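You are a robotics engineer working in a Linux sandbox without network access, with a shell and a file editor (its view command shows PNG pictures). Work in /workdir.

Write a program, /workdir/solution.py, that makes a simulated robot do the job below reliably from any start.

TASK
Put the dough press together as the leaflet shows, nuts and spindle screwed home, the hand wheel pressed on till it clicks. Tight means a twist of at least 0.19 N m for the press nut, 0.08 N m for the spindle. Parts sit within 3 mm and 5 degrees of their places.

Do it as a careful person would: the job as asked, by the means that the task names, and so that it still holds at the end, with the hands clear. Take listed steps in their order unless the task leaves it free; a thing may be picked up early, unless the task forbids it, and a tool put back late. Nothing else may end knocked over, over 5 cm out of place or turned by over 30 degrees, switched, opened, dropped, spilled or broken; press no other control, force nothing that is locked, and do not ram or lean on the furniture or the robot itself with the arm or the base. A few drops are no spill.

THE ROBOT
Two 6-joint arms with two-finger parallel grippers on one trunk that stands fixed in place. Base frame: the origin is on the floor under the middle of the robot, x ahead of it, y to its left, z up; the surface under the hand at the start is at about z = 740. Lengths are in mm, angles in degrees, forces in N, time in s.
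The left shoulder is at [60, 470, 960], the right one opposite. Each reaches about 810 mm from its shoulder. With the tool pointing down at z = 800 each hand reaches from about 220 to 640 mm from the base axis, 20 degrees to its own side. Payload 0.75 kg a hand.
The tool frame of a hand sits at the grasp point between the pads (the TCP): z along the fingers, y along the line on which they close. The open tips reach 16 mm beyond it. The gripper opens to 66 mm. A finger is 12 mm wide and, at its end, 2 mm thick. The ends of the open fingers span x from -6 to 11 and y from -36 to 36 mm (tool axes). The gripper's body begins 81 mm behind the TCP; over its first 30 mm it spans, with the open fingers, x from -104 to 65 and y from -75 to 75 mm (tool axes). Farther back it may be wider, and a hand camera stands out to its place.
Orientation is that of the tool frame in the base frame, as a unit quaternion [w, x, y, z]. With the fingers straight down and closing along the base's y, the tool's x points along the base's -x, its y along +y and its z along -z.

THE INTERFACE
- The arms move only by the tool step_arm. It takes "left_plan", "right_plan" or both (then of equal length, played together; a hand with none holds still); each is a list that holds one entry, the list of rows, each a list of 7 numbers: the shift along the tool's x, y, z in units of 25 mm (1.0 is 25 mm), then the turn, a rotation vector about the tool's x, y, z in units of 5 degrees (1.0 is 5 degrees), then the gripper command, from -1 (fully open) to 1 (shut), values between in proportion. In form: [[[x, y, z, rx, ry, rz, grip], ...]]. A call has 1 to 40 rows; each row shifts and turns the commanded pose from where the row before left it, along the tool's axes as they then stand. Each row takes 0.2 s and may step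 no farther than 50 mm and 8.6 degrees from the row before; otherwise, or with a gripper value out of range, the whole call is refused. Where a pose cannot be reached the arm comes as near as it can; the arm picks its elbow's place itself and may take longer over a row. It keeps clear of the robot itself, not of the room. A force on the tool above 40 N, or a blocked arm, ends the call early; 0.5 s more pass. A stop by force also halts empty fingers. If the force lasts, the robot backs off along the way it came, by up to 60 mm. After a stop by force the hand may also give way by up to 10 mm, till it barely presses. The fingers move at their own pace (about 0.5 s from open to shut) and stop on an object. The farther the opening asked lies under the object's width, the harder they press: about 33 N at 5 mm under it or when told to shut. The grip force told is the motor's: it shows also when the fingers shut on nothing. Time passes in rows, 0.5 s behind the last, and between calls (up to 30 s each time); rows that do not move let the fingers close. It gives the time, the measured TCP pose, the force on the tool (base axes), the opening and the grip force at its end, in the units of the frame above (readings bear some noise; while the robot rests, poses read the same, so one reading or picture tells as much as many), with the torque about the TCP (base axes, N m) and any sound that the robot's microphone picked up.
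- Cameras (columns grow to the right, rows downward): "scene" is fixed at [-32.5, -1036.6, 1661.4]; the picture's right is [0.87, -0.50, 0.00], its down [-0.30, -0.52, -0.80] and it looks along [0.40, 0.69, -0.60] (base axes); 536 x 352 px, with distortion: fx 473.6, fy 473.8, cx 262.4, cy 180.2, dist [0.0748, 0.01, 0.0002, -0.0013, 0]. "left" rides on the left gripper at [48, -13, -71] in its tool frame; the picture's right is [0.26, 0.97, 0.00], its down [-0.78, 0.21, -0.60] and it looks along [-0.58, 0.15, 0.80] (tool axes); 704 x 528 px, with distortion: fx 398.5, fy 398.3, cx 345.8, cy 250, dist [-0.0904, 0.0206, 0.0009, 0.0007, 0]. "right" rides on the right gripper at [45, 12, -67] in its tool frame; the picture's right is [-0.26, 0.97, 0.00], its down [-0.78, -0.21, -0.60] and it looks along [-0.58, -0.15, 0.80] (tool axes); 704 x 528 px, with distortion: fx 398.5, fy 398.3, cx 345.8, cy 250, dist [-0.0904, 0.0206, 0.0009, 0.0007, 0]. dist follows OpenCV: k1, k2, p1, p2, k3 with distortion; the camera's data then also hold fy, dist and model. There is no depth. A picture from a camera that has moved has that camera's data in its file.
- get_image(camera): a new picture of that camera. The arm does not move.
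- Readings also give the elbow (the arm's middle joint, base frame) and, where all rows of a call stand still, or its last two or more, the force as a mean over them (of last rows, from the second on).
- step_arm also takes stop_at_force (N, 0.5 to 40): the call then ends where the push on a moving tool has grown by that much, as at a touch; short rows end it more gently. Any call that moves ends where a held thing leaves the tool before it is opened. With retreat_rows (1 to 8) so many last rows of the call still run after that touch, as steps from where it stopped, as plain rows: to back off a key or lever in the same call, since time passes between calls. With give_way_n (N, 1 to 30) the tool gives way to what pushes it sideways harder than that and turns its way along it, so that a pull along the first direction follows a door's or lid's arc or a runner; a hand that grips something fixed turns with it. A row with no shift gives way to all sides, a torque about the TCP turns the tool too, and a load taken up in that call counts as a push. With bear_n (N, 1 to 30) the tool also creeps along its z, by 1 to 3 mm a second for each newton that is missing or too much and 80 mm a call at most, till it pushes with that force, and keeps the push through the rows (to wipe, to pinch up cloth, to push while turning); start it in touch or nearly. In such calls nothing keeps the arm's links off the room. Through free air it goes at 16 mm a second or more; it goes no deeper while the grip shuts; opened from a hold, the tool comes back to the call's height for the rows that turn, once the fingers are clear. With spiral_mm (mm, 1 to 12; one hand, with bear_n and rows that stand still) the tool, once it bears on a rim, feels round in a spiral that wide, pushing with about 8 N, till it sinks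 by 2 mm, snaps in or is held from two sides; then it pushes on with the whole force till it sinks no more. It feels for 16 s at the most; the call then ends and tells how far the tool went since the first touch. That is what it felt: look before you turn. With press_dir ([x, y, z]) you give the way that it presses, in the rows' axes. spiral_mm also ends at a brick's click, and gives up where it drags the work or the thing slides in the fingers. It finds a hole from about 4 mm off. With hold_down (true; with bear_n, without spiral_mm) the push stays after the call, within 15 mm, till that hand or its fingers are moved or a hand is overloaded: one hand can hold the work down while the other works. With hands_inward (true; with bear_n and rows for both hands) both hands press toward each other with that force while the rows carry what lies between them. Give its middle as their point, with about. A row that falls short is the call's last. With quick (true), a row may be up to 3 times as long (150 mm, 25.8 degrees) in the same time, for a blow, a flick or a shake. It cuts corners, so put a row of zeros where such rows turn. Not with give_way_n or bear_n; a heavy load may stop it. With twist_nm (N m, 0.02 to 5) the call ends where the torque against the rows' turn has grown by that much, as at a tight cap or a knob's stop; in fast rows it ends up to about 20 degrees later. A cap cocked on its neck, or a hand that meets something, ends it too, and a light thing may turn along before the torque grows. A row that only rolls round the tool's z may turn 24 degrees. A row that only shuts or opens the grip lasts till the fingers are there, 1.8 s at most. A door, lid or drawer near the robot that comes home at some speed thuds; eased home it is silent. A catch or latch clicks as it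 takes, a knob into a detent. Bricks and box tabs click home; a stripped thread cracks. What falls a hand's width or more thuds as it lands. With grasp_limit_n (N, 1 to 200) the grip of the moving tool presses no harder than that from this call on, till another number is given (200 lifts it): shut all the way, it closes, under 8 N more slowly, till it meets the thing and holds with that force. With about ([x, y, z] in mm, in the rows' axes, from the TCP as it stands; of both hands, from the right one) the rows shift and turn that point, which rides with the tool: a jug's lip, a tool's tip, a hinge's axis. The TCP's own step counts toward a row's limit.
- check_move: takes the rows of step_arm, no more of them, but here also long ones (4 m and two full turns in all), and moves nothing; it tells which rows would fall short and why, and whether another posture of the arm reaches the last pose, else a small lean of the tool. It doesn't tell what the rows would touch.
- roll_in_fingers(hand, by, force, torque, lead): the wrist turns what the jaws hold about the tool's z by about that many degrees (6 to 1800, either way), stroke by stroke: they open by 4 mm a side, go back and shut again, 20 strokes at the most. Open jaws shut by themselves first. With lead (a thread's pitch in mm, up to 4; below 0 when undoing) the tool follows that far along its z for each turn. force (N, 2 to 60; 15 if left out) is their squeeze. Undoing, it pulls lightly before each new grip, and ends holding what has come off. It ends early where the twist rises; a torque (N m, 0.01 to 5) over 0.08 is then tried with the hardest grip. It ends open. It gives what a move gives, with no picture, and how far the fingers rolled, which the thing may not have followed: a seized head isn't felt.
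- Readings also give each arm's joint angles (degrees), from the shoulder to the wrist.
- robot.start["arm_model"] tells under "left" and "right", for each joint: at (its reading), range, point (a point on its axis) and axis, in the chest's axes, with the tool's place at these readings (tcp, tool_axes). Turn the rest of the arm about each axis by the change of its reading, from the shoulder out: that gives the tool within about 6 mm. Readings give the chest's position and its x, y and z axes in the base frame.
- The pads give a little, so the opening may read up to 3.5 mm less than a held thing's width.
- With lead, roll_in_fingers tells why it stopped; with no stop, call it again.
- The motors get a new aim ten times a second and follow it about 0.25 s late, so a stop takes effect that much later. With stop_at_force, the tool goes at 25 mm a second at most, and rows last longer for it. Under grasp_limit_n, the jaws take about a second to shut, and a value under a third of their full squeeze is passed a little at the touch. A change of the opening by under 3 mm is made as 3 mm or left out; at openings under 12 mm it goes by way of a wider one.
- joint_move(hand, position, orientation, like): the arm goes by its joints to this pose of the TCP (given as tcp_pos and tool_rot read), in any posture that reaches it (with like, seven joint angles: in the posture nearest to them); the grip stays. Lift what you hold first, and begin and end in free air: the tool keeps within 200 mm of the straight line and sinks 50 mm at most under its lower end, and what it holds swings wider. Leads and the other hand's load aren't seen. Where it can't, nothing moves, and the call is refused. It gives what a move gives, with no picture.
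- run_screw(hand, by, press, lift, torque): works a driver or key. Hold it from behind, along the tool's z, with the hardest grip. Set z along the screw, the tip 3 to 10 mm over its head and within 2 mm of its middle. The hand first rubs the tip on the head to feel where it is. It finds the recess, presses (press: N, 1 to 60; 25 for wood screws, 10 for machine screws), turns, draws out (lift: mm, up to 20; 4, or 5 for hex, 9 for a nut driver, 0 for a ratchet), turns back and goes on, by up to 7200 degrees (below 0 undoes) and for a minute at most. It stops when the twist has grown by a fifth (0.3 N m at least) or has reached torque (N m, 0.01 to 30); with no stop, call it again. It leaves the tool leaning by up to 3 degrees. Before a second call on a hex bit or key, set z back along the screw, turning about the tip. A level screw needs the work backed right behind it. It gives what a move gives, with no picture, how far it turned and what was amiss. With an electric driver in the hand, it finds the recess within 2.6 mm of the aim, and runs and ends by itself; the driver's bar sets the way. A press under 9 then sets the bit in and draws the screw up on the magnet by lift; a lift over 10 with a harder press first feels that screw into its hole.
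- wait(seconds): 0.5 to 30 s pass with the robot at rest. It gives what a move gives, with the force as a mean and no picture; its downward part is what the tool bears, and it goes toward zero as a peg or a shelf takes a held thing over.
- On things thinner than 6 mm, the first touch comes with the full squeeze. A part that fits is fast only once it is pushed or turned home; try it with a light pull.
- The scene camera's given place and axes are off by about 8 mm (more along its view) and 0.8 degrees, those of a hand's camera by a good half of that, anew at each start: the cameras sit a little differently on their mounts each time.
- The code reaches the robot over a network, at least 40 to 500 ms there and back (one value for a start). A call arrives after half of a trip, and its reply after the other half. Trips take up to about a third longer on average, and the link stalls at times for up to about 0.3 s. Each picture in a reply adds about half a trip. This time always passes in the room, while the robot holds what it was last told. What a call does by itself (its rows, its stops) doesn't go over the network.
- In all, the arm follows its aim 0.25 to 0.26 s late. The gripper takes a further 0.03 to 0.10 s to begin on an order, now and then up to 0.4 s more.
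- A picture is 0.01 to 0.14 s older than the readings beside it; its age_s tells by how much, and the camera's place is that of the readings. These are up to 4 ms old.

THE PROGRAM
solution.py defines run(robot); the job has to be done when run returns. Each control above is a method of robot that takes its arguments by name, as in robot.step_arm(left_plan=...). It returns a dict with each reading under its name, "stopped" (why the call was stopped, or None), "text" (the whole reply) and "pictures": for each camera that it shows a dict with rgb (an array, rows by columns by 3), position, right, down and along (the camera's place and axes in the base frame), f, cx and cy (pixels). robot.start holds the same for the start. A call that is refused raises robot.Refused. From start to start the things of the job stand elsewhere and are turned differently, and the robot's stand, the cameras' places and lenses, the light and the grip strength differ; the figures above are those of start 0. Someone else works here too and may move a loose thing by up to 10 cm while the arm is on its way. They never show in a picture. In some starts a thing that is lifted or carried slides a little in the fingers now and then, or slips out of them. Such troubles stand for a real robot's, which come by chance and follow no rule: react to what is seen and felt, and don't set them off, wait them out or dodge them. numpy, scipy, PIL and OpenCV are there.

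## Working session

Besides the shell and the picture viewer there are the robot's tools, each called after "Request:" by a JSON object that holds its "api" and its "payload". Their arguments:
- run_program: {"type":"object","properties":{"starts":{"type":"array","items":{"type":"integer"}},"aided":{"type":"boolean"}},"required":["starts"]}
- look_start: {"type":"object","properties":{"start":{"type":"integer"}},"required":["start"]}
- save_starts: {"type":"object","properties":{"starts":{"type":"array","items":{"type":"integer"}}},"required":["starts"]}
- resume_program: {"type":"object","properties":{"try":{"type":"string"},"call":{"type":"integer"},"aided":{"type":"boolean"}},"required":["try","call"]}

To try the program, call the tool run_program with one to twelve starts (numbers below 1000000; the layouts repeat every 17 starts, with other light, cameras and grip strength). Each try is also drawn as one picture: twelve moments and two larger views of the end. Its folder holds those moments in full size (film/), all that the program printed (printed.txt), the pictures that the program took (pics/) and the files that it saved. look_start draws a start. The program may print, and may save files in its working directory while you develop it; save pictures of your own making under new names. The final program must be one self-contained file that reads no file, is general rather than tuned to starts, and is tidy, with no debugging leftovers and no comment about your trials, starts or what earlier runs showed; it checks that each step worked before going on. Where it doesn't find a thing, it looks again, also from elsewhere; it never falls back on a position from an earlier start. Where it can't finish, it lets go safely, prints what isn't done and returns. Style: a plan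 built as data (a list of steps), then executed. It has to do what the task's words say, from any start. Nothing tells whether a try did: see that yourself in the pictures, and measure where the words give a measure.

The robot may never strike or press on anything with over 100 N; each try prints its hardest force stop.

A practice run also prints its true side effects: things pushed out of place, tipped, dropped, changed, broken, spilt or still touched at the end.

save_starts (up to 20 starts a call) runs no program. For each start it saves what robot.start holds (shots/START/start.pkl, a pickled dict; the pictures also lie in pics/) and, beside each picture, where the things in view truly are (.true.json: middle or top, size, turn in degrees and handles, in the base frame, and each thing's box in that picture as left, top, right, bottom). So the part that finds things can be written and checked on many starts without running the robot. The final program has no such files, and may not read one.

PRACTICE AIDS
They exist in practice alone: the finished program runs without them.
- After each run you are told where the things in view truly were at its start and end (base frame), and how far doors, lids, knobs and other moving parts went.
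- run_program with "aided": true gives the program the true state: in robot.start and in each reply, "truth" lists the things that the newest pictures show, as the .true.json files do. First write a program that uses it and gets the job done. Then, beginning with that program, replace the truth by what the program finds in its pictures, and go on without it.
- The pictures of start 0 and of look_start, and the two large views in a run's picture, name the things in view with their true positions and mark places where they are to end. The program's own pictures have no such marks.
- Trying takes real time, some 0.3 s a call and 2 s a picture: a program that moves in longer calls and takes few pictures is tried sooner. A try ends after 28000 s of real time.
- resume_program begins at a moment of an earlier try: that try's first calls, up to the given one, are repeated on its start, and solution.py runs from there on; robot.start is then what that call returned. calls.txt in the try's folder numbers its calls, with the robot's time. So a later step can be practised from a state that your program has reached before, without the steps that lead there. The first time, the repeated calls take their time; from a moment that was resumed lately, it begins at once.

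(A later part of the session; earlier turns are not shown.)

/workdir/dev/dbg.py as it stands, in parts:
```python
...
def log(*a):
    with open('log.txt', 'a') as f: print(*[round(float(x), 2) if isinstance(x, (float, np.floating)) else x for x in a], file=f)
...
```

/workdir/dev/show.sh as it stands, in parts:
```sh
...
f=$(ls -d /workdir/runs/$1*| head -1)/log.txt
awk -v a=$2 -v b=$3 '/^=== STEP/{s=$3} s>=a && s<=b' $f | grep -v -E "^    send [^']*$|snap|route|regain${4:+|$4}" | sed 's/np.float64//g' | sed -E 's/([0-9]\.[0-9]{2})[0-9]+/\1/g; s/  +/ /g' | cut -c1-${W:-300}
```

View /workdir/dev/v.jpg

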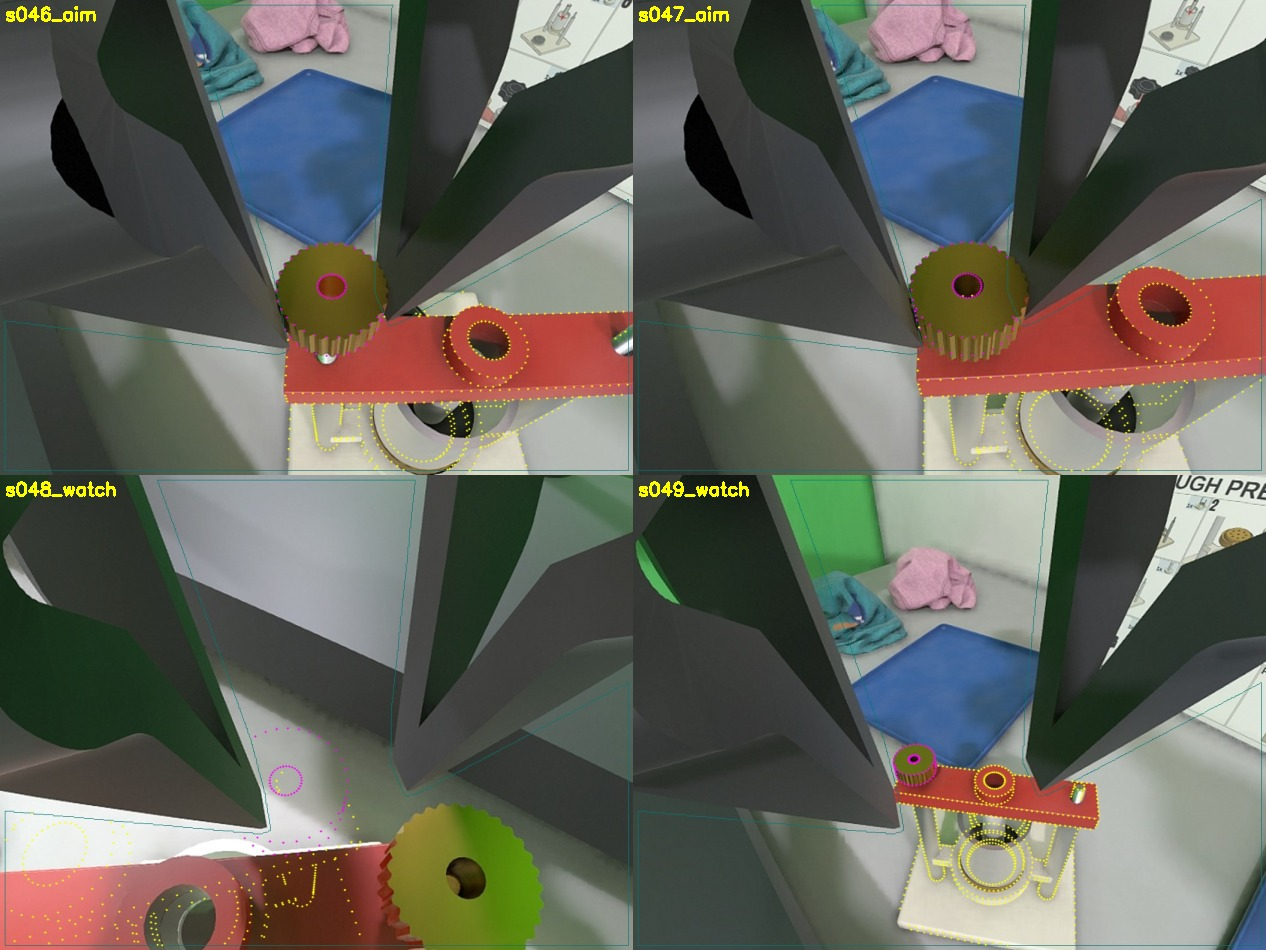

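```bash
cd /workdir; awk '/^=== STEP/{s=$3} s==7' runs/019_start49/log.txt | awk '/best turn/{f=1} f' | grep -v -E "truth|stand left|base" | sed 's/np.float64//g' | sed -E 's/([0-9]\.[0-9]{2})[0-9]+/\1/g; s/  +/ /g' | cut -c1-150 | head -44 | tail -38; grep -h "sunk 54.5" runs/019*/log.txt | cut -c1-100
```

```text
 held piston 0.7 88.12 [ 0.03 0.04 -0.11 0.08 0.03 -0. ]
 snap s032_aim
 creep 7 [-0.23 0.5 -6.8 ]
 send 5 531.7 lag [ 0.08 2.67 -1.22 -0.27 0.99 -0.07] 
 creep 4 [-0.28 -0.38 -5.23]
 send 5 533.4 lag [ 0.02 2.57 -0.93 -0.21 0.89 -0.13] 
 creep 2.5 [ 0.04 -1.07 -1.94]
 send 4 535.0 lag [ 0.01 2.35 -0.59 -0.27 0.67 0.01] 
 creep 2.5 [-0.16 -0.79 -0.63]
 send 4 536.7 lag [-0.02 2.24 -0.53 -0.27 0.72 -0.01] 
 creep 2.5 [-0.16 -0.69 -0.83]
 send 4 538.3 lag [-0.07 1.97 -0.2 -0.23 0.51 -0.07] 
 creep 2.5 [-0.19 -0.51 -1.01]
 send 4 539.8 lag [-0.09 1.82 -0.15 -0.23 0.61 -0.09] 
 send 6 541.8 lag [-0.13 1.54 -1.32 -0.14 0.92 -0.1 ] 
 sunk 54.5 [ 4.14 -0.91 55.67 -0.17 -0.98 -0.2 ] [6.4, -14.7, 8.5]
 send 3 550.7 lag [-0.09 2.61 5.48 -0.04 -7.53 -0.26] ['the left tool went since the first touch: [-0.7, -0.7, -45.3]', 'stopped in row 3 (left hand):
 felt 54.5 [ 4.81 -1.83 10.31 -0.38 -1.52 -0.35] [-6.3, 15.0, -3.4] ['the left tool went since the first touch: [-0.7, -0.7, -45.3]', 'stopped in row 
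 held piston 0.33 100.74 [-6.32 0.95 0.45 0.55 4.85 -0.03]
 held piston 0.46 97.2 [-6.61 0.41 4.86 0.15 3.47 -0.13]
 snap s033_aim
 entered False [ 0.03 -2.11 14.95 -0.24 1.62 -0.48]
 send 7 553.9 lag [ 0.16 -0.94 -0.51 -0.1 0.01 0.21] 
 sunk 54.5 [ 2.81 -2.28 13.92 -0.43 0.53 -0.53] [3.7, -9.1, 12.4]
 send 3 555.5 lag [ 0.17 -0.92 -0.53 -0.1 0.01 0.22] 
 send 14 559.0 lag [ 0.16 1.29 0.33 -0. -0.21 0.18] 
 watch piston (0.19, (0.83), (0.54), 64.34) [ 0.2 -0.76 0.53 1.51 0.35 0. ] z 71.34 tcp [-11.74 24.56 195.61]
 snap s034_watch
 route left [237.93 33.85 924.48] cost 0.0 room 20.93 1 1
 regain [ 0.14 1.11 0.56 -0.12 -0.24 0.01] 
 send 8 563.4 lag [-0.34 1.94 -0.23 0.27 0.52 -0.68] 
 watch piston (0.24, (0.48), (0.36), 57.29) [ 0.61 -1.04 5.37 1.35 0.89 0. ] z 76.18 tcp [ 47.47 74.73 185.97]
 snap s035_watch
 route left [297.75 60.21 961.83] cost 0.0 room 18.97 1 1
 send 14 567.9 lag [ 0.13 1.63 0.88 -0.05 -0.04 0.16] 
 watch piston (0.22, (0.67), (0.56), 47.87) [-0.04 0.1 -0.53 -0.08 -0.12 0. ] z 70.27 tcp [ 82.22 22.41 224. ]
 snap s036_watch
 route left [190.29 16.32 954.92] cost 0.0 room 30.0 1 1
  sunk 54.5 [-0.52  0.35 46.71 -0.34 -0.24 -0.58] [10.2, -16.7, 1.7]
  sunk 54.5 [ 0.55 -0.07 12.23 -0.82 -1.32 -0.61] [3.4, -6.1, 3.6]
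  sunk 54.5 [ 0.25 -0.2  50.45 -0.54 -0.18 -0.12] [-3.2, 6.1, 0.7]
  sunk 54.5 [-0.56 -0.51  4.61 -0.58 -0.14 -0.42] [0.0, -0.6, 4.4]
  sunk 54.5 [ 0.87 -0.6  50.47 -0.04  0.   -0.28] [-1.4, 0.5, 2.5]
  sunk 54.5 [-0.15  0.37  3.82  0.11 -0.03 -0.1 ] [0.3, -3.3, 4.3]
  sunk 54.5 [-0.1   0.76 41.31  0.02  0.29  0.21] [14.4, -24.4, 2.2]
  sunk 54.5 [-0.89  0.86  6.71 -0.05  0.03  0.31] [11.9, -20.4, 0.4]
  sunk 54.5 [ 0.36 -0.62 50.15 -0.5  -0.4  -0.3 ] [9.1, -17.6, 2.4]
  sunk 54.5 [ 1.28 -1.39 14.77 -1.1  -1.6  -0.11] [1.2, -3.6, 4.4]
  sunk 54.5 [ 0.03  0.49 48.17 -0.24 -0.23  0.07] [8.7, -15.7, 1.3]
  sunk 54.5 [ 1.77  0.31 13.51 -0.49 -1.31  0.14] [2.8, -6.1, 3.2]
  sunk 54.5 [ 1.33 -0.58 50.55 -0.19  0.11  0.11] [2.1, -1.4, 4.7]
  sunk 54.5 [-0.01 -0.25  2.62 -0.08 -0.05 -0.25] [1.2, -3.4, 4.2]
  sunk 54.5 [ 0.5  -1.09 50.06  0.47  0.41 -0.35] [11.0, -19.2, 2.2]
  sunk 54.5 [-0.29 -0.01  4.15  0.48  0.39 -0.65] [8.3, -14.4, -0.1]
  sunk 54.5 [ 4.14 -0.91 55.67 -0.17 -0.98 -0.2 ] [6.4, -14.7, 8.5]
  sunk 54.5 [ 2.81 -2.28 13.92 -0.43  0.53 -0.53] [3.7, -9.1, 12.4]
```

```bash
cd /workdir; cat > dev/t18.py <<'E'
import glob,re,sys,numpy as np
np.set_printoptions(precision=2,suppress=True,linewidth=200)
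num=lambda s:[float(x) for x in re.findall(r'-?\d+\.?\d*(?:e-?\d+)?',s)]
rows=[]
for f in sorted(glob.glob('/workdir/runs/%s*/log.txt'%sys.argv[1])):
    cr=[];step=0;first=False
    for l in open(f):
        if l.startswith('=== STEP'): step=int(l.split()[2])
        if 'best turn' in l: cr=[];first=True
        if l.startswith('   creep'): cr.append(num(l))
        if l.startswith('  sunk') and first:
            first=False; n=num(l); rows.append([f[-10:-8],step,cr,n,None])
        if l.startswith('  felt') and rows: rows[-1][4]=num(l.split("['")[-1])[:3]
for st in range(4,13):
    R=[r for r in rows if r[1]==st]
    print('step',st,'n',len(R),'felt',sum(r[4] is not None for r in R))
    if len(sys.argv)>2 and str(st) in sys.argv[2:]:
      for r in R: print('  ',r[0],' '.join('%.1f'%np.hypot(*c[1:3]) for c in r[2]),'| z %.1f'%r[2][-1][3],'| sunk lat %.1f z %.1f'%(np.hypot(*r[3][1:3]),r[3][3]-r[3][0]),r[4] or '')
for k in range(6): 
    v=[np.hypot(*r[2][k][1:3]) for r in rows if len(r[2])>k]; print(k,len(v),np.percentile(v,[50,80,95]))
E
python dev/t18.py 019 6 8 9 10 11 12
```

```text
step 4 n 12 felt 4
step 5 n 10 felt 4
step 6 n 9 felt 0
   40 2.8 2.1 1.0 1.8 0.9 0.8 0.5 0.6 0.6 0.6 | z -1.3 | sunk lat 0.2 z -2.7 
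   41 1.8 1.7 1.7 1.8 0.7 0.4 2.0 0.9 0.5 0.8 | z 0.4 | sunk lat 1.1 z -3.8 
   42 4.5 3.8 0.4 0.4 0.4 1.3 0.7 0.8 0.3 0.1 | z 0.0 | sunk lat 0.8 z -4.3 
   43 1.4 1.0 0.6 0.9 1.2 1.2 0.9 0.2 0.7 1.0 | z 0.2 | sunk lat 0.6 z -4.3 
   44 1.3 0.9 1.0 1.1 1.2 0.9 2.3 0.4 1.4 1.2 | z -1.0 | sunk lat 0.2 z -2.7 
   45 0.6 0.7 0.8 1.5 1.3 1.3 0.5 0.3 0.1 0.4 | z -1.4 | sunk lat 0.6 z -4.6 
   46 0.6 0.3 0.3 1.2 1.4 1.2 3.5 3.0 1.6 1.6 1.8 0.8 | z 0.9 | sunk lat 0.0 z -3.4 
   48 0.8 0.1 0.1 0.5 0.3 1.3 0.7 0.4 0.8 | z -0.8 | sunk lat 0.8 z -4.0 
   49 0.6 1.3 1.9 2.3 1.4 0.8 0.3 1.1 0.7 0.5 | z -0.3 | sunk lat 1.5 z -2.7 
step 7 n 9 felt 1
step 8 n 8 felt 1
   40 0.7 0.2 0.8 0.3 0.4 0.2 0.7 0.8 1.0 | z -0.4 | sunk lat 0.5 z -7.4 
   41 1.5 1.0 0.5 0.3 0.5 0.4 0.5 0.5 | z -1.4 | sunk lat 0.4 z -8.1 
   42 2.6 1.8 1.4 1.2 1.4 1.3 0.4 0.7 1.0 1.2 | z -0.1 | sunk lat 1.5 z -4.2 
   43 1.9 1.9 1.7 0.9 0.8 0.8 0.6 0.7 1.0 1.2 | z 0.0 | sunk lat 0.2 z -4.7 
   44 0.9 0.7 0.2 0.2 1.0 1.5 0.8 1.3 | z 0.2 | sunk lat 0.5 z -6.2 
   45 0.3 0.6 0.5 0.5 0.1 1.5 0.6 0.8 0.7 | z -0.8 | sunk lat 0.3 z -7.5 
   46 2.0 2.2 1.0 0.8 0.5 0.7 0.9 0.7 0.9 1.0 | z -0.7 | sunk lat 4.8 z 0.1 [-1.0, -4.1, -23.6]
   48 0.9 0.8 1.2 0.9 0.8 0.4 1.1 1.5 1.4 1.7 0.9 | z 0.8 | sunk lat 0.1 z -5.7 
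step 9 n 10 felt 4
   40 1.6 0.4 0.2 0.7 1.2 1.1 1.3 1.3 2.1 1.3 0.9 | z 0.1 | sunk lat 1.0 z -2.8 
   41 2.5 1.4 1.1 1.1 0.9 0.3 0.6 0.6 0.5 0.8 | z -0.3 | sunk lat 1.4 z -0.6 [0.4, 0.8, -5.7]
   42 2.2 1.1 1.1 1.0 1.0 0.5 0.4 0.1 0.2 0.1 | z -0.8 | sunk lat 1.1 z -5.7 
   43 1.2 1.0 0.4 0.7 1.4 1.5 | z 2.0 | sunk lat 2.9 z 0.2 [1.1, 0.0, -7.4]
   43 2.3 2.2 0.1 0.6 0.6 0.6 0.4 1.0 1.2 2.2 2.9 0.7 | z 2.4 | sunk lat 1.1 z -6.0 
   43 3.6 3.3 1.8 1.2 0.4 0.3 0.8 0.7 0.8 1.6 2.0 1.2 | z 1.8 | sunk lat 1.6 z -5.5 
   44 2.2 1.2 0.9 0.7 0.5 0.5 1.4 0.5 0.7 1.1 | z 0.1 | sunk lat 0.6 z -5.7 
   45 0.5 0.5 0.4 0.5 0.5 0.5 0.8 0.7 0.2 0.3 1.4 0.9 1.2 1.3 | z -0.9 | sunk lat 1.0 z -2.1 [-1.3, 0.9, -1.4]
   46 2.6 0.4 0.9 0.3 1.2 1.4 1.2 1.7 1.8 1.0 | z 2.0 | sunk lat 0.5 z -4.8 
   48 1.6 1.6 1.2 1.4 0.7 0.6 | z -0.2 | sunk lat 1.2 z -0.7 [-0.1, 1.3, -3.9]
step 10 n 8 felt 5
   40 1.8 1.1 1.0 1.3 1.2 0.4 2.3 1.4 3.3 1.7 0.8 | z -0.6 | sunk lat 0.5 z -3.5 
   41 0.2 0.8 0.9 0.8 1.1 1.0 0.3 1.1 1.2 0.8 | z -1.1 | sunk lat 1.9 z 0.8 [-1.1, -2.5, -6.6]
   42 2.1 0.8 0.3 0.6 0.6 0.6 2.1 1.2 1.5 1.1 1.5 2.1 0.4 0.4 0.6 0.9 1.6 1.9 | z 3.6 | sunk lat 2.4 z 0.4 [-2.5, -2.2, -6.0]
   43 1.5 1.5 1.3 1.5 0.3 1.0 0.5 1.2 1.3 1.2 0.5 0.9 0.9 0.8 0.3 0.6 1.1 0.7 0.8 0.1 0.7 0.3 0.4 1.0 1.2 0.8 0.6 0.4 0.3 0.4 0.4 | z 0.2 | sunk lat 0.1 z -4.7 
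   44 2.5 1.0 1.1 0.8 0.9 0.8 | z 0.8 | sunk lat 2.2 z 0.3 [2.1, 2.5, -4.3]
   44 1.9 1.6 0.9 0.6 1.2 1.7 | z 0.8 | sunk lat 1.4 z -2.0 [1.8, 0.7, -6.2]
   45 0.9 1.7 1.0 0.8 0.8 0.8 0.5 1.0 0.9 1.0 | z -0.8 | sunk lat 0.9 z -3.1 
   46 0.9 0.9 0.9 0.9 0.8 0.7 1.4 1.0 2.5 2.0 0.5 0.2 | z -2.3 | sunk lat 2.2 z -0.2 [-0.4, -1.8, -7.1]
step 11 n 5 felt 2
   40 1.8 1.1 1.1 0.7 0.6 0.9 0.9 1.4 0.7 0.9 1.1 0.8 0.4 1.4 2.6 1.5 0.8 | z 0.2 | sunk lat 1.3 z -1.9 [0.2, 0.6, -12.9]
   41 0.6 0.6 0.9 0.3 0.9 0.7 1.3 0.6 0.8 1.1 2.2 2.9 2.1 1.0 | z -1.1 | sunk lat 1.1 z -1.9 [-0.9, -0.2, -12.6]
   42 2.0 1.0 1.0 0.3 2.1 2.0 0.8 0.3 0.3 0.0 1.3 2.7 0.8 0.6 | z 0.8 | sunk lat 0.5 z -8.4 
   45 1.3 2.1 1.6 1.7 0.6 0.7 0.9 0.6 0.8 0.5 0.4 1.2 0.6 0.9 0.8 | z -0.5 | sunk lat 0.6 z -7.0 
   46 0.7 0.9 1.8 0.8 0.6 1.2 0.5 0.6 1.1 0.9 0.2 0.2 2.2 2.3 2.1 2.3 1.5 0.4 | z 1.4 | sunk lat 0.8 z -5.4 
step 12 n 5 felt 0
   40 2.6 1.9 1.8 0.7 0.3 | z 0.1 | sunk lat 0.8 z -5.8 
   41 1.4 0.7 0.7 0.1 0.3 | z 0.2 | sunk lat 0.2 z -5.2 
   42 2.4 0.7 0.6 1.2 1.3 1.6 | z 3.0 | sunk lat 0.2 z -3.2 
   45 1.0 0.9 0.9 1.0 1.1 1.1 | z -0.8 | sunk lat 0.5 z -5.9 
   46 1.0 0.5 0.8 0.3 0.5 0.5 | z 0.9 | sunk lat 1.0 z -4.3 
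0 76 [1.38 2.08 2.65]
1 76 [0.98 1.69 2.42]
2 76 [0.91 1.62 2.14]
3 76 [0.79 1.4  2.11]
4 75 [0.84 1.28 1.64]
5 73 [0.83 1.25 1.64]
```

```bash
cd /workdir; wc -l src/*; ls runs | tail -20
```

```text
  152 src/10_math.py
  233 src/20_shapes.py
  194 src/30_view.py
  205 src/40_arm.py
  116 src/50_gauge.py
  105 src/55_things.py
  192 src/60_bench.py
   46 src/65_grips.py
   67 src/70_setup.py
  149 src/75_carry.py
  156 src/80_stand.py
  243 src/85_seat.py
   61 src/90_plan.py
 1919 total
018_start40
018_start41
018_start42
018_start43
018_start44
018_start45
018_start46
018_start47
018_start48
018_start49
019_start40
019_start41
019_start42
019_start43
019_start44
019_start45
019_start46
019_start47
019_start48
019_start49
```

```bash
cd /workdir; cat src/10_math.py src/40_arm.py
```

```text
"""Puts the dough press together as its leaflet shows.

Lengths are in mm and angles in degrees; poses are 4 x 4 matrices.  Things are found by fitting their
edges in the hand cameras' pictures, and the same fits teach the program how far each arm's readings are off.
"""
from collections import namedtuple
from functools import cached_property
from itertools import islice

import cv2
import numpy as np

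cv2.setNumThreads(1)
norm = np.linalg.norm


# ---------------------------------------------------------------- poses

def turn(axis, angle):
    """Rotation about the x (0), y (1) or z (2) axis; angle may be an array."""
    c, s = np.cos(np.radians(angle)), np.sin(np.radians(angle))
    i, j = (axis + 1) % 3, (axis + 2) % 3
    R = np.zeros(np.shape(angle) + (3, 3))
    R[..., axis, axis], R[..., i, i], R[..., j, j], R[..., i, j], R[..., j, i] = 1, c, c, -s, s
    return R


def Rx(angle):
    return turn(0, angle)


def Ry(angle):
    return turn(1, angle)


def Rz(angle):
    return turn(2, angle)


def frame(R=np.eye(3), p=(0, 0, 0)):
    T = np.zeros(max(np.shape(R)[:-2], np.shape(p)[:-1], key=len) + (4, 4))
    T[..., :3, :3], T[..., :3, 3], T[..., 3, 3] = R, p, 1
    return T


def shift(x=0, y=0, z=0):
    return frame(p=(x, y, z))


def inv(T):
    R = np.swapaxes(T[..., :3, :3], -1, -2)
    return frame(R, -(R @ T[..., :3, 3:])[..., 0])


def apply(T, P):
    if T.ndim == 2:
        return np.asarray(P, float) @ T[:3, :3].T + T[:3, 3]
    return np.asarray(P, float) @ np.swapaxes(T[..., :3, :3], -1, -2) + T[..., None, :3, 3]


def nudge(x):
    """The pose made of the shift x[:3] and the rotation vector x[3:], for one x or many."""
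    x = np.asarray(x, float)
    if x.ndim == 1:
        return frame(cv2.Rodrigues(np.radians(x[3:]))[0], x[:3])
    K, half = np.cross(np.eye(3), np.radians(x[:, None, 3:])), norm(x[:, 3:], axis=1)[:, None, None] / 360
    return frame(np.eye(3) + np.sinc(2 * half) * K + np.sinc(half) ** 2 / 2 * K @ K, x[:, :3])


def rotvec(R):
    v = np.array([R[2, 1] - R[1, 2], R[0, 2] - R[2, 0], R[1, 0] - R[0, 1]]) / 2
    angle = np.arctan2(norm(v), (np.trace(R) - 1) / 2)
    if angle > 3:
        return np.degrees(cv2.Rodrigues(np.ascontiguousarray(R))[0][:, 0])
    return np.degrees(v / np.sinc(angle / np.pi))


def between(A, B):
    """The nudge that leads from pose A to pose B, in A's axes."""
    D = inv(A) @ B
    return np.r_[D[:3, 3], rotvec(D[:3, :3])]


def heading(v):
    v = np.asarray(v, float)
    return np.degrees(np.arctan2(v[..., 1], v[..., 0]))


def wrap(angle, period=360):
    return (angle + period / 2) % period - period / 2


def lean(T):
    return np.degrees(np.arccos(np.clip(T[..., 2, 2], -1, 1)))


def from_quaternion(q):
    v = np.asarray(q[1:], float)
    return cv2.Rodrigues(2 * np.arctan2(norm(v), q[0]) * v / max(norm(v), 1e-12))[0]


def to_quaternion(R):
    v = np.radians(rotvec(R))
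    return [float(np.cos(norm(v) / 2))] + (v / 2 * np.sinc(norm(v) / 2 / np.pi)).tolist()


# ---------------------------------------------------------------- the arms' geometry

TABLE, TRAY_FLOOR = 740.0, 744.0
SIDE = {'left': 1, 'right': -1}
SHOULDER = {hand: np.array([60, 470 * side, 960.0]) for hand, side in SIDE.items()}
UPPER_ARM, FOREARM, HAND = np.array([59.55, 0, 300]), 300.0, 199.7
JOINT_MIN = np.array([-170, -98, 27, -120, 14, -171])
JOINT_MAX = np.array([170, 66, 168, 120, 122, 171])
DOWN = np.diag([-1.0, 1, -1])


def forward(hand, q, elbow=False):
    """The tool's pose at the joint angles q (one set or many)."""
    q, s = np.asarray(q, float), -SIDE[hand]
    waist = Rz(s * q[..., 0])
    middle = SHOULDER[hand] + waist @ Ry(q[..., 1]) @ UPPER_ARM
    fore = waist @ Ry(q[..., 1] + q[..., 2])
    R = fore @ Rz(s * q[..., 3]) @ Ry(q[..., 4]) @ Rz(s * q[..., 5])
    T = frame(R, middle + fore[..., 2] * FOREARM + R[..., 2] * HAND)
    return (T, middle) if elbow else T


def inverse(hand, T):
    """The joint angles for one tool pose or many; beyond reach they are those of the stretched arm."""
    s, upper = -SIDE[hand], norm(UPPER_ARM)
    bend = np.degrees(np.arctan2(UPPER_ARM[0], UPPER_ARM[2]))
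    w = T[..., :3, 3] - T[..., :3, 2] * HAND - SHOULDER[hand]
    d = np.maximum(norm(w, axis=-1), 10)
    at_shoulder = np.degrees(np.arccos(np.clip((upper ** 2 + d * d - FOREARM ** 2) / (2 * upper * d), -1, 1)))
    at_elbow = np.degrees(np.arccos(np.clip((d * d - upper ** 2 - FOREARM ** 2) / (2 * upper * FOREARM), -1, 1)))
    q1 = np.degrees(np.arctan2(np.hypot(w[..., 0], w[..., 1]), w[..., 2])) - at_shoulder - bend
    q2 = at_elbow + bend
    M = np.swapaxes(Rz(heading(w)) @ Ry(q1 + q2), -1, -2) @ T[..., :3, :3]
    roll = heading(np.stack([-M[..., 2, 0], M[..., 2, 1]], -1))
    return np.stack([s * heading(w), q1, q2, s * heading(M[..., :2, 2]), lean(M), s * roll], -1)


def slack(q):
    """How many degrees the joints have left to their nearest limit."""
    return np.minimum(q - JOINT_MIN, JOINT_MAX - q).min(-1)


def pointing(hand, p, pitch=0, roll=0):
    """A tool pose at p that leans outward from the hand's shoulder by pitch."""
    p = np.asarray(p, float)
    return frame(Rz(heading(p - SHOULDER[hand])) @ Ry(-np.asarray(pitch, float)) @ DOWN @ Rz(roll), p)


# ---------------------------------------------------------------- one arm

STIFFNESS = np.array([43, 265, 227, 10.3, 37, 10.4])  # of the joints, in N m a radian


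class Trouble(Exception):
    """A step did not work out."""


class Arm:
    """Moves one arm along joint paths.  The readings are off by self.error: six joint angles, then a nudge of the
    camera on its mount.  Friction leaves each joint behind its command, by self.lag[0] when it last turned
    backward and by self.lag[1] when it last turned forward; the commands make up for that."""

    def __init__(self, robot, hand):
        self.robot, self.hand, self.error = robot, hand, np.zeros(12)
        self.opening, self.held, self.hold, self.grip, self.clicks = FULL_OPENING, None, None, None, 0
        self.lag = np.array([[0.25, 1.0, 0.45, 0.1, 0.25, 0.2], [-0.2, -0.4, -0.45, -0.3, -0.25, -0.2]])
        self.take(robot.start)
        self.told_mount = inv(forward(hand, self.reading)) @ View(robot.start['pictures'][hand]).told
        self.way, self.command, self.lost, self.parked = np.zeros(6), self.reading.copy(), True, False

    def take(self, reply):
        self.reply, self.gap = reply, reply[self.hand + '_finger_gap']
        told = frame(from_quaternion(reply[self.hand + '_tool_rot']), reply[self.hand + '_tcp_pos'])
        self.reading = inverse(self.hand, told)
        self.clicks += any(sound in str(reply.get('heard')) for sound in ('click', 'snap'))
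        return reply

    @property
    def q(self):
        return self.reading + self.error[:6]

    @property
    def pose(self):
        return forward(self.hand, self.q)

    @property
    def mount(self):
        return self.told_mount @ nudge(self.error[6:])

    def camera(self, view, error=None):
        error = self.error if error is None else error
        return forward(self.hand, view.reading + error[:6]) @ self.told_mount @ nudge(error[6:])

    def picture(self, masked=True):
        view = View(self.robot.get_image(camera=self.hand)['pictures'][self.hand])
        view.arm, view.reading = self, inverse(self.hand, view.told @ inv(self.told_mount))
        self.reading = view.reading
        if masked:
            view.mask_fingers(inv(self.mount), self.gap + 2 * (self.opening == 0))
        return view

    def check_hold(self):
        if self.held and self.gap < self.hold.width - 7:
            part, self.held, self.opening = self.held, None, self.hold.opening
            part.lose(self.pose[:3, 3])
            raise Trouble('the %s slipped out of the fingers' % part.name)

    def behind(self, way):
        return self.lag.mean(0) + way * (self.lag[1] - self.lag[0]) / 2

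    @property
    def aim(self):
        """Where the joints would come to rest in free air."""
        return self.command + self.behind(self.way) + self.error[:6]

    def leverage(self, q, joints=3):
        """How the tool's point moves with each of the first joints."""
        return (forward(self.hand, q + 0.01 * np.eye(6)[:joints])[:, :3, 3] - forward(self.hand, q)[:3, 3]).T / 0.01

    def send(self, commands, **options):
        """Plays one row for each set of joint angles.  False if the arm was stopped."""
        poses = forward(self.hand, np.vstack([self.command, commands]))
        rows, grip = [], float(np.clip(1 - 2 * self.opening / FULL_OPENING, -1, 1))
        for a, b in zip(poses, poses[1:]):
            step = between(a, b).round(7)
            pieces = int(max(norm(step[:3]) / 48, norm(step[3:]) / 8.4)) + 1 if step[:5].any() else 1 + int(abs(step[5]) / 24)
            part = nudge(step / pieces)[:3, :3].T
            for k in range(pieces):
                ahead = np.linalg.matrix_power(part, k) @ step[:3]
                rows.append((np.r_[ahead / 25, step[3:] / 5] / pieces).tolist() + [grip])
        for first in range(0, len(rows), 40):
            reply = self.take(self.robot.step_arm(**{self.hand + '_plan': [rows[first:first + 40]]}, **options))
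            log('    send', len(rows), reply['t'], 'lag', self.reading - commands[-1], extra(reply))  #dbg
            if reply['stopped'] or 'out of reach' in reply['text']:
                self.forget_command()
                self.check_hold()
                return False
        self.command = np.array(commands[-1])
        self.check_hold()
        return True

    def forget_command(self):
        self.command, self.way, self.lost = self.reading.copy(), np.zeros(6), True

    def regain(self):
        """Gives the arm a command that is known: the pose where it stands."""
        aim = self.reading - self.behind(0)
        T = forward(self.hand, aim)
        try:
            self.take(self.robot.joint_move(hand=self.hand, position=T[:3, 3].tolist(), orientation=to_quaternion(T[:3, :3])))
            log('    regain', self.reading - aim, extra(self.reply))  #dbg
        except self.robot.Refused:
            log('    regain refused')  #dbg
            return
        self.command, self.way, self.lost = aim, np.zeros(6), False

    def follow(self, path, pace=1.0, free=True, **options):
        """Goes through the joint angles of path, easing in and out; pace 1 is about 200 mm a second."""
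        path = np.vstack([self.aim, path])
        poses = forward(self.hand, path)
        turns = lean(inv(poses[:-1]) @ poses[1:]) / 7
        moves = norm(np.diff(poses[:, :3, 3], axis=0), axis=1) / 42
        clock = np.r_[0, np.cumsum(np.max([turns, moves, abs(np.diff(path, axis=0)).max(1) / 7.5], 0) / pace + 1e-9)]
        speed = np.ones(int(clock[-1]) + 2 + min(2, int(clock[-1])))
        speed[0], speed[-2:] = 0.5, (0.5, 0.2)
        commands, last = [], path[0]
        for t in np.cumsum(speed) / speed.sum() * clock[-1]:
            q = np.array([np.interp(t, clock, column) for column in path.T])
            self.way, last = np.clip(self.way + (q - last) / 0.08, -1, 1), q
            commands.append(q - self.error[:6] - self.behind(self.way))
        if not self.send(commands, **options):
            return False
        if free and not self.lost:
            self.learn_lag()
        return True

    def learn_lag(self):
        miss = np.linalg.solve(self.leverage(self.q), self.pose[:3, 3] - forward(self.hand, self.aim)[:3, 3])
        if abs(miss).max() > 2.5:
            self.lost = True
            return
        share = np.clip(1 + np.outer((-1, 1), self.way[:3]), 0, 1)
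        self.lag[:, :3] += 0.8 * share * miss
        short = np.maximum(0.2 - (self.lag[0, :3] - self.lag[1, :3]), 0)
        self.lag[:, :3] += (1 - share) * np.outer((1, -1), short)

    def line(self, T, start=None):
        """Joint angles along the straight way to the pose T."""
        start = forward(self.hand, self.aim) if start is None else start
        step = between(start, T)
        shares = np.linspace(0, 1, int(max(norm(step[:3]) / 10, norm(step[3:]) / 4)) + 2)[1:]
        return np.clip(inverse(self.hand, start @ np.stack([nudge(step * s) for s in shares])), JOINT_MIN - 3, JOINT_MAX + 3)

    def glide(self, T, pace=0.3, **options):
        return self.follow(self.line(T), pace, **options)

    def miss(self, T):
        """How far the tool's point, or the foot of what it holds, is from where it would be at T."""
        return ((T - self.pose) @ (self.grip if self.held else np.eye(4)))[:3, 3]

    def budge(self, step):
        """Shifts the commanded pose, without making up for friction."""
        shares = 1 - np.linspace(1, 0, 5 + int(norm(step) / 4))[1:] ** 1.5
        return self.send(inverse(self.hand, frame(p=np.outer(shares, step)) @ forward(self.hand, self.command)))

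    def creep(self, T, rises, within, more=3):
        """Comes down on T by way of the rises above it, and steers by the readings."""
        for k, rise in enumerate([*rises, *[rises[-1]] * more]):
            miss = self.miss(shift(z=rise) @ T)
            log('   creep', rise, miss)  #dbg
            if k >= len(rises) and norm(miss[:2]) < within and miss[2] > -1.5:
                break
            self.budge(np.r_[0.7 * miss[:2], min(0.8 * miss[2], 0)])

    def yielding(self, force):
        """By how much the joints give under a force at the tool's point."""
        return np.degrees(np.degrees(self.leverage(self.q, 6)).T @ force / 1000 / STIFFNESS)

    def press(self, most):
        """Bears down harder and harder until something clicks."""
        rest, clicks = self.command.copy(), self.clicks
        for force in range(8, most + 1, 4):
            if not self.send(np.linspace(self.command, rest + self.yielding((0, 0, -force)), 4)[1:]):
                return
            log('  press', force, self.pose[:3, 3], self.reply[self.hand + '_contact_force'], extra(self.reply))  #dbg
            if self.clicks > clicks:
                break
        self.send(np.linspace(self.command, rest, 4)[1:])

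    def roll(self, angle, step=23.5, **options):
        """Turns the wrist about the tool's z; a positive angle screws in."""
        angles = np.linspace(0, -SIDE[self.hand] * angle, int(np.ceil(abs(angle) / step)) + 1)[1:]
        return self.send(self.command + np.outer(angles, np.eye(6)[5]), **options)

    @property
    def rolled(self):
        return -SIDE[self.hand] * self.command[5]

    @property
    def twist(self):
        """The torque with which the wrist screws in."""
        return -self.pose[:3, 2] @ self.reply[self.hand + '_wrist_torque']

    def set_opening(self, opening, **options):
        self.opening = opening
        return self.send([self.command] * 3, **options)

    def feel(self, force, width):
        """Bears down and feels round for an opening."""
        self.send([self.command] * 3, bear_n=force, spiral_mm=width, press_dir=(-self.pose[2, :3]).tolist())
        self.forget_command()
```

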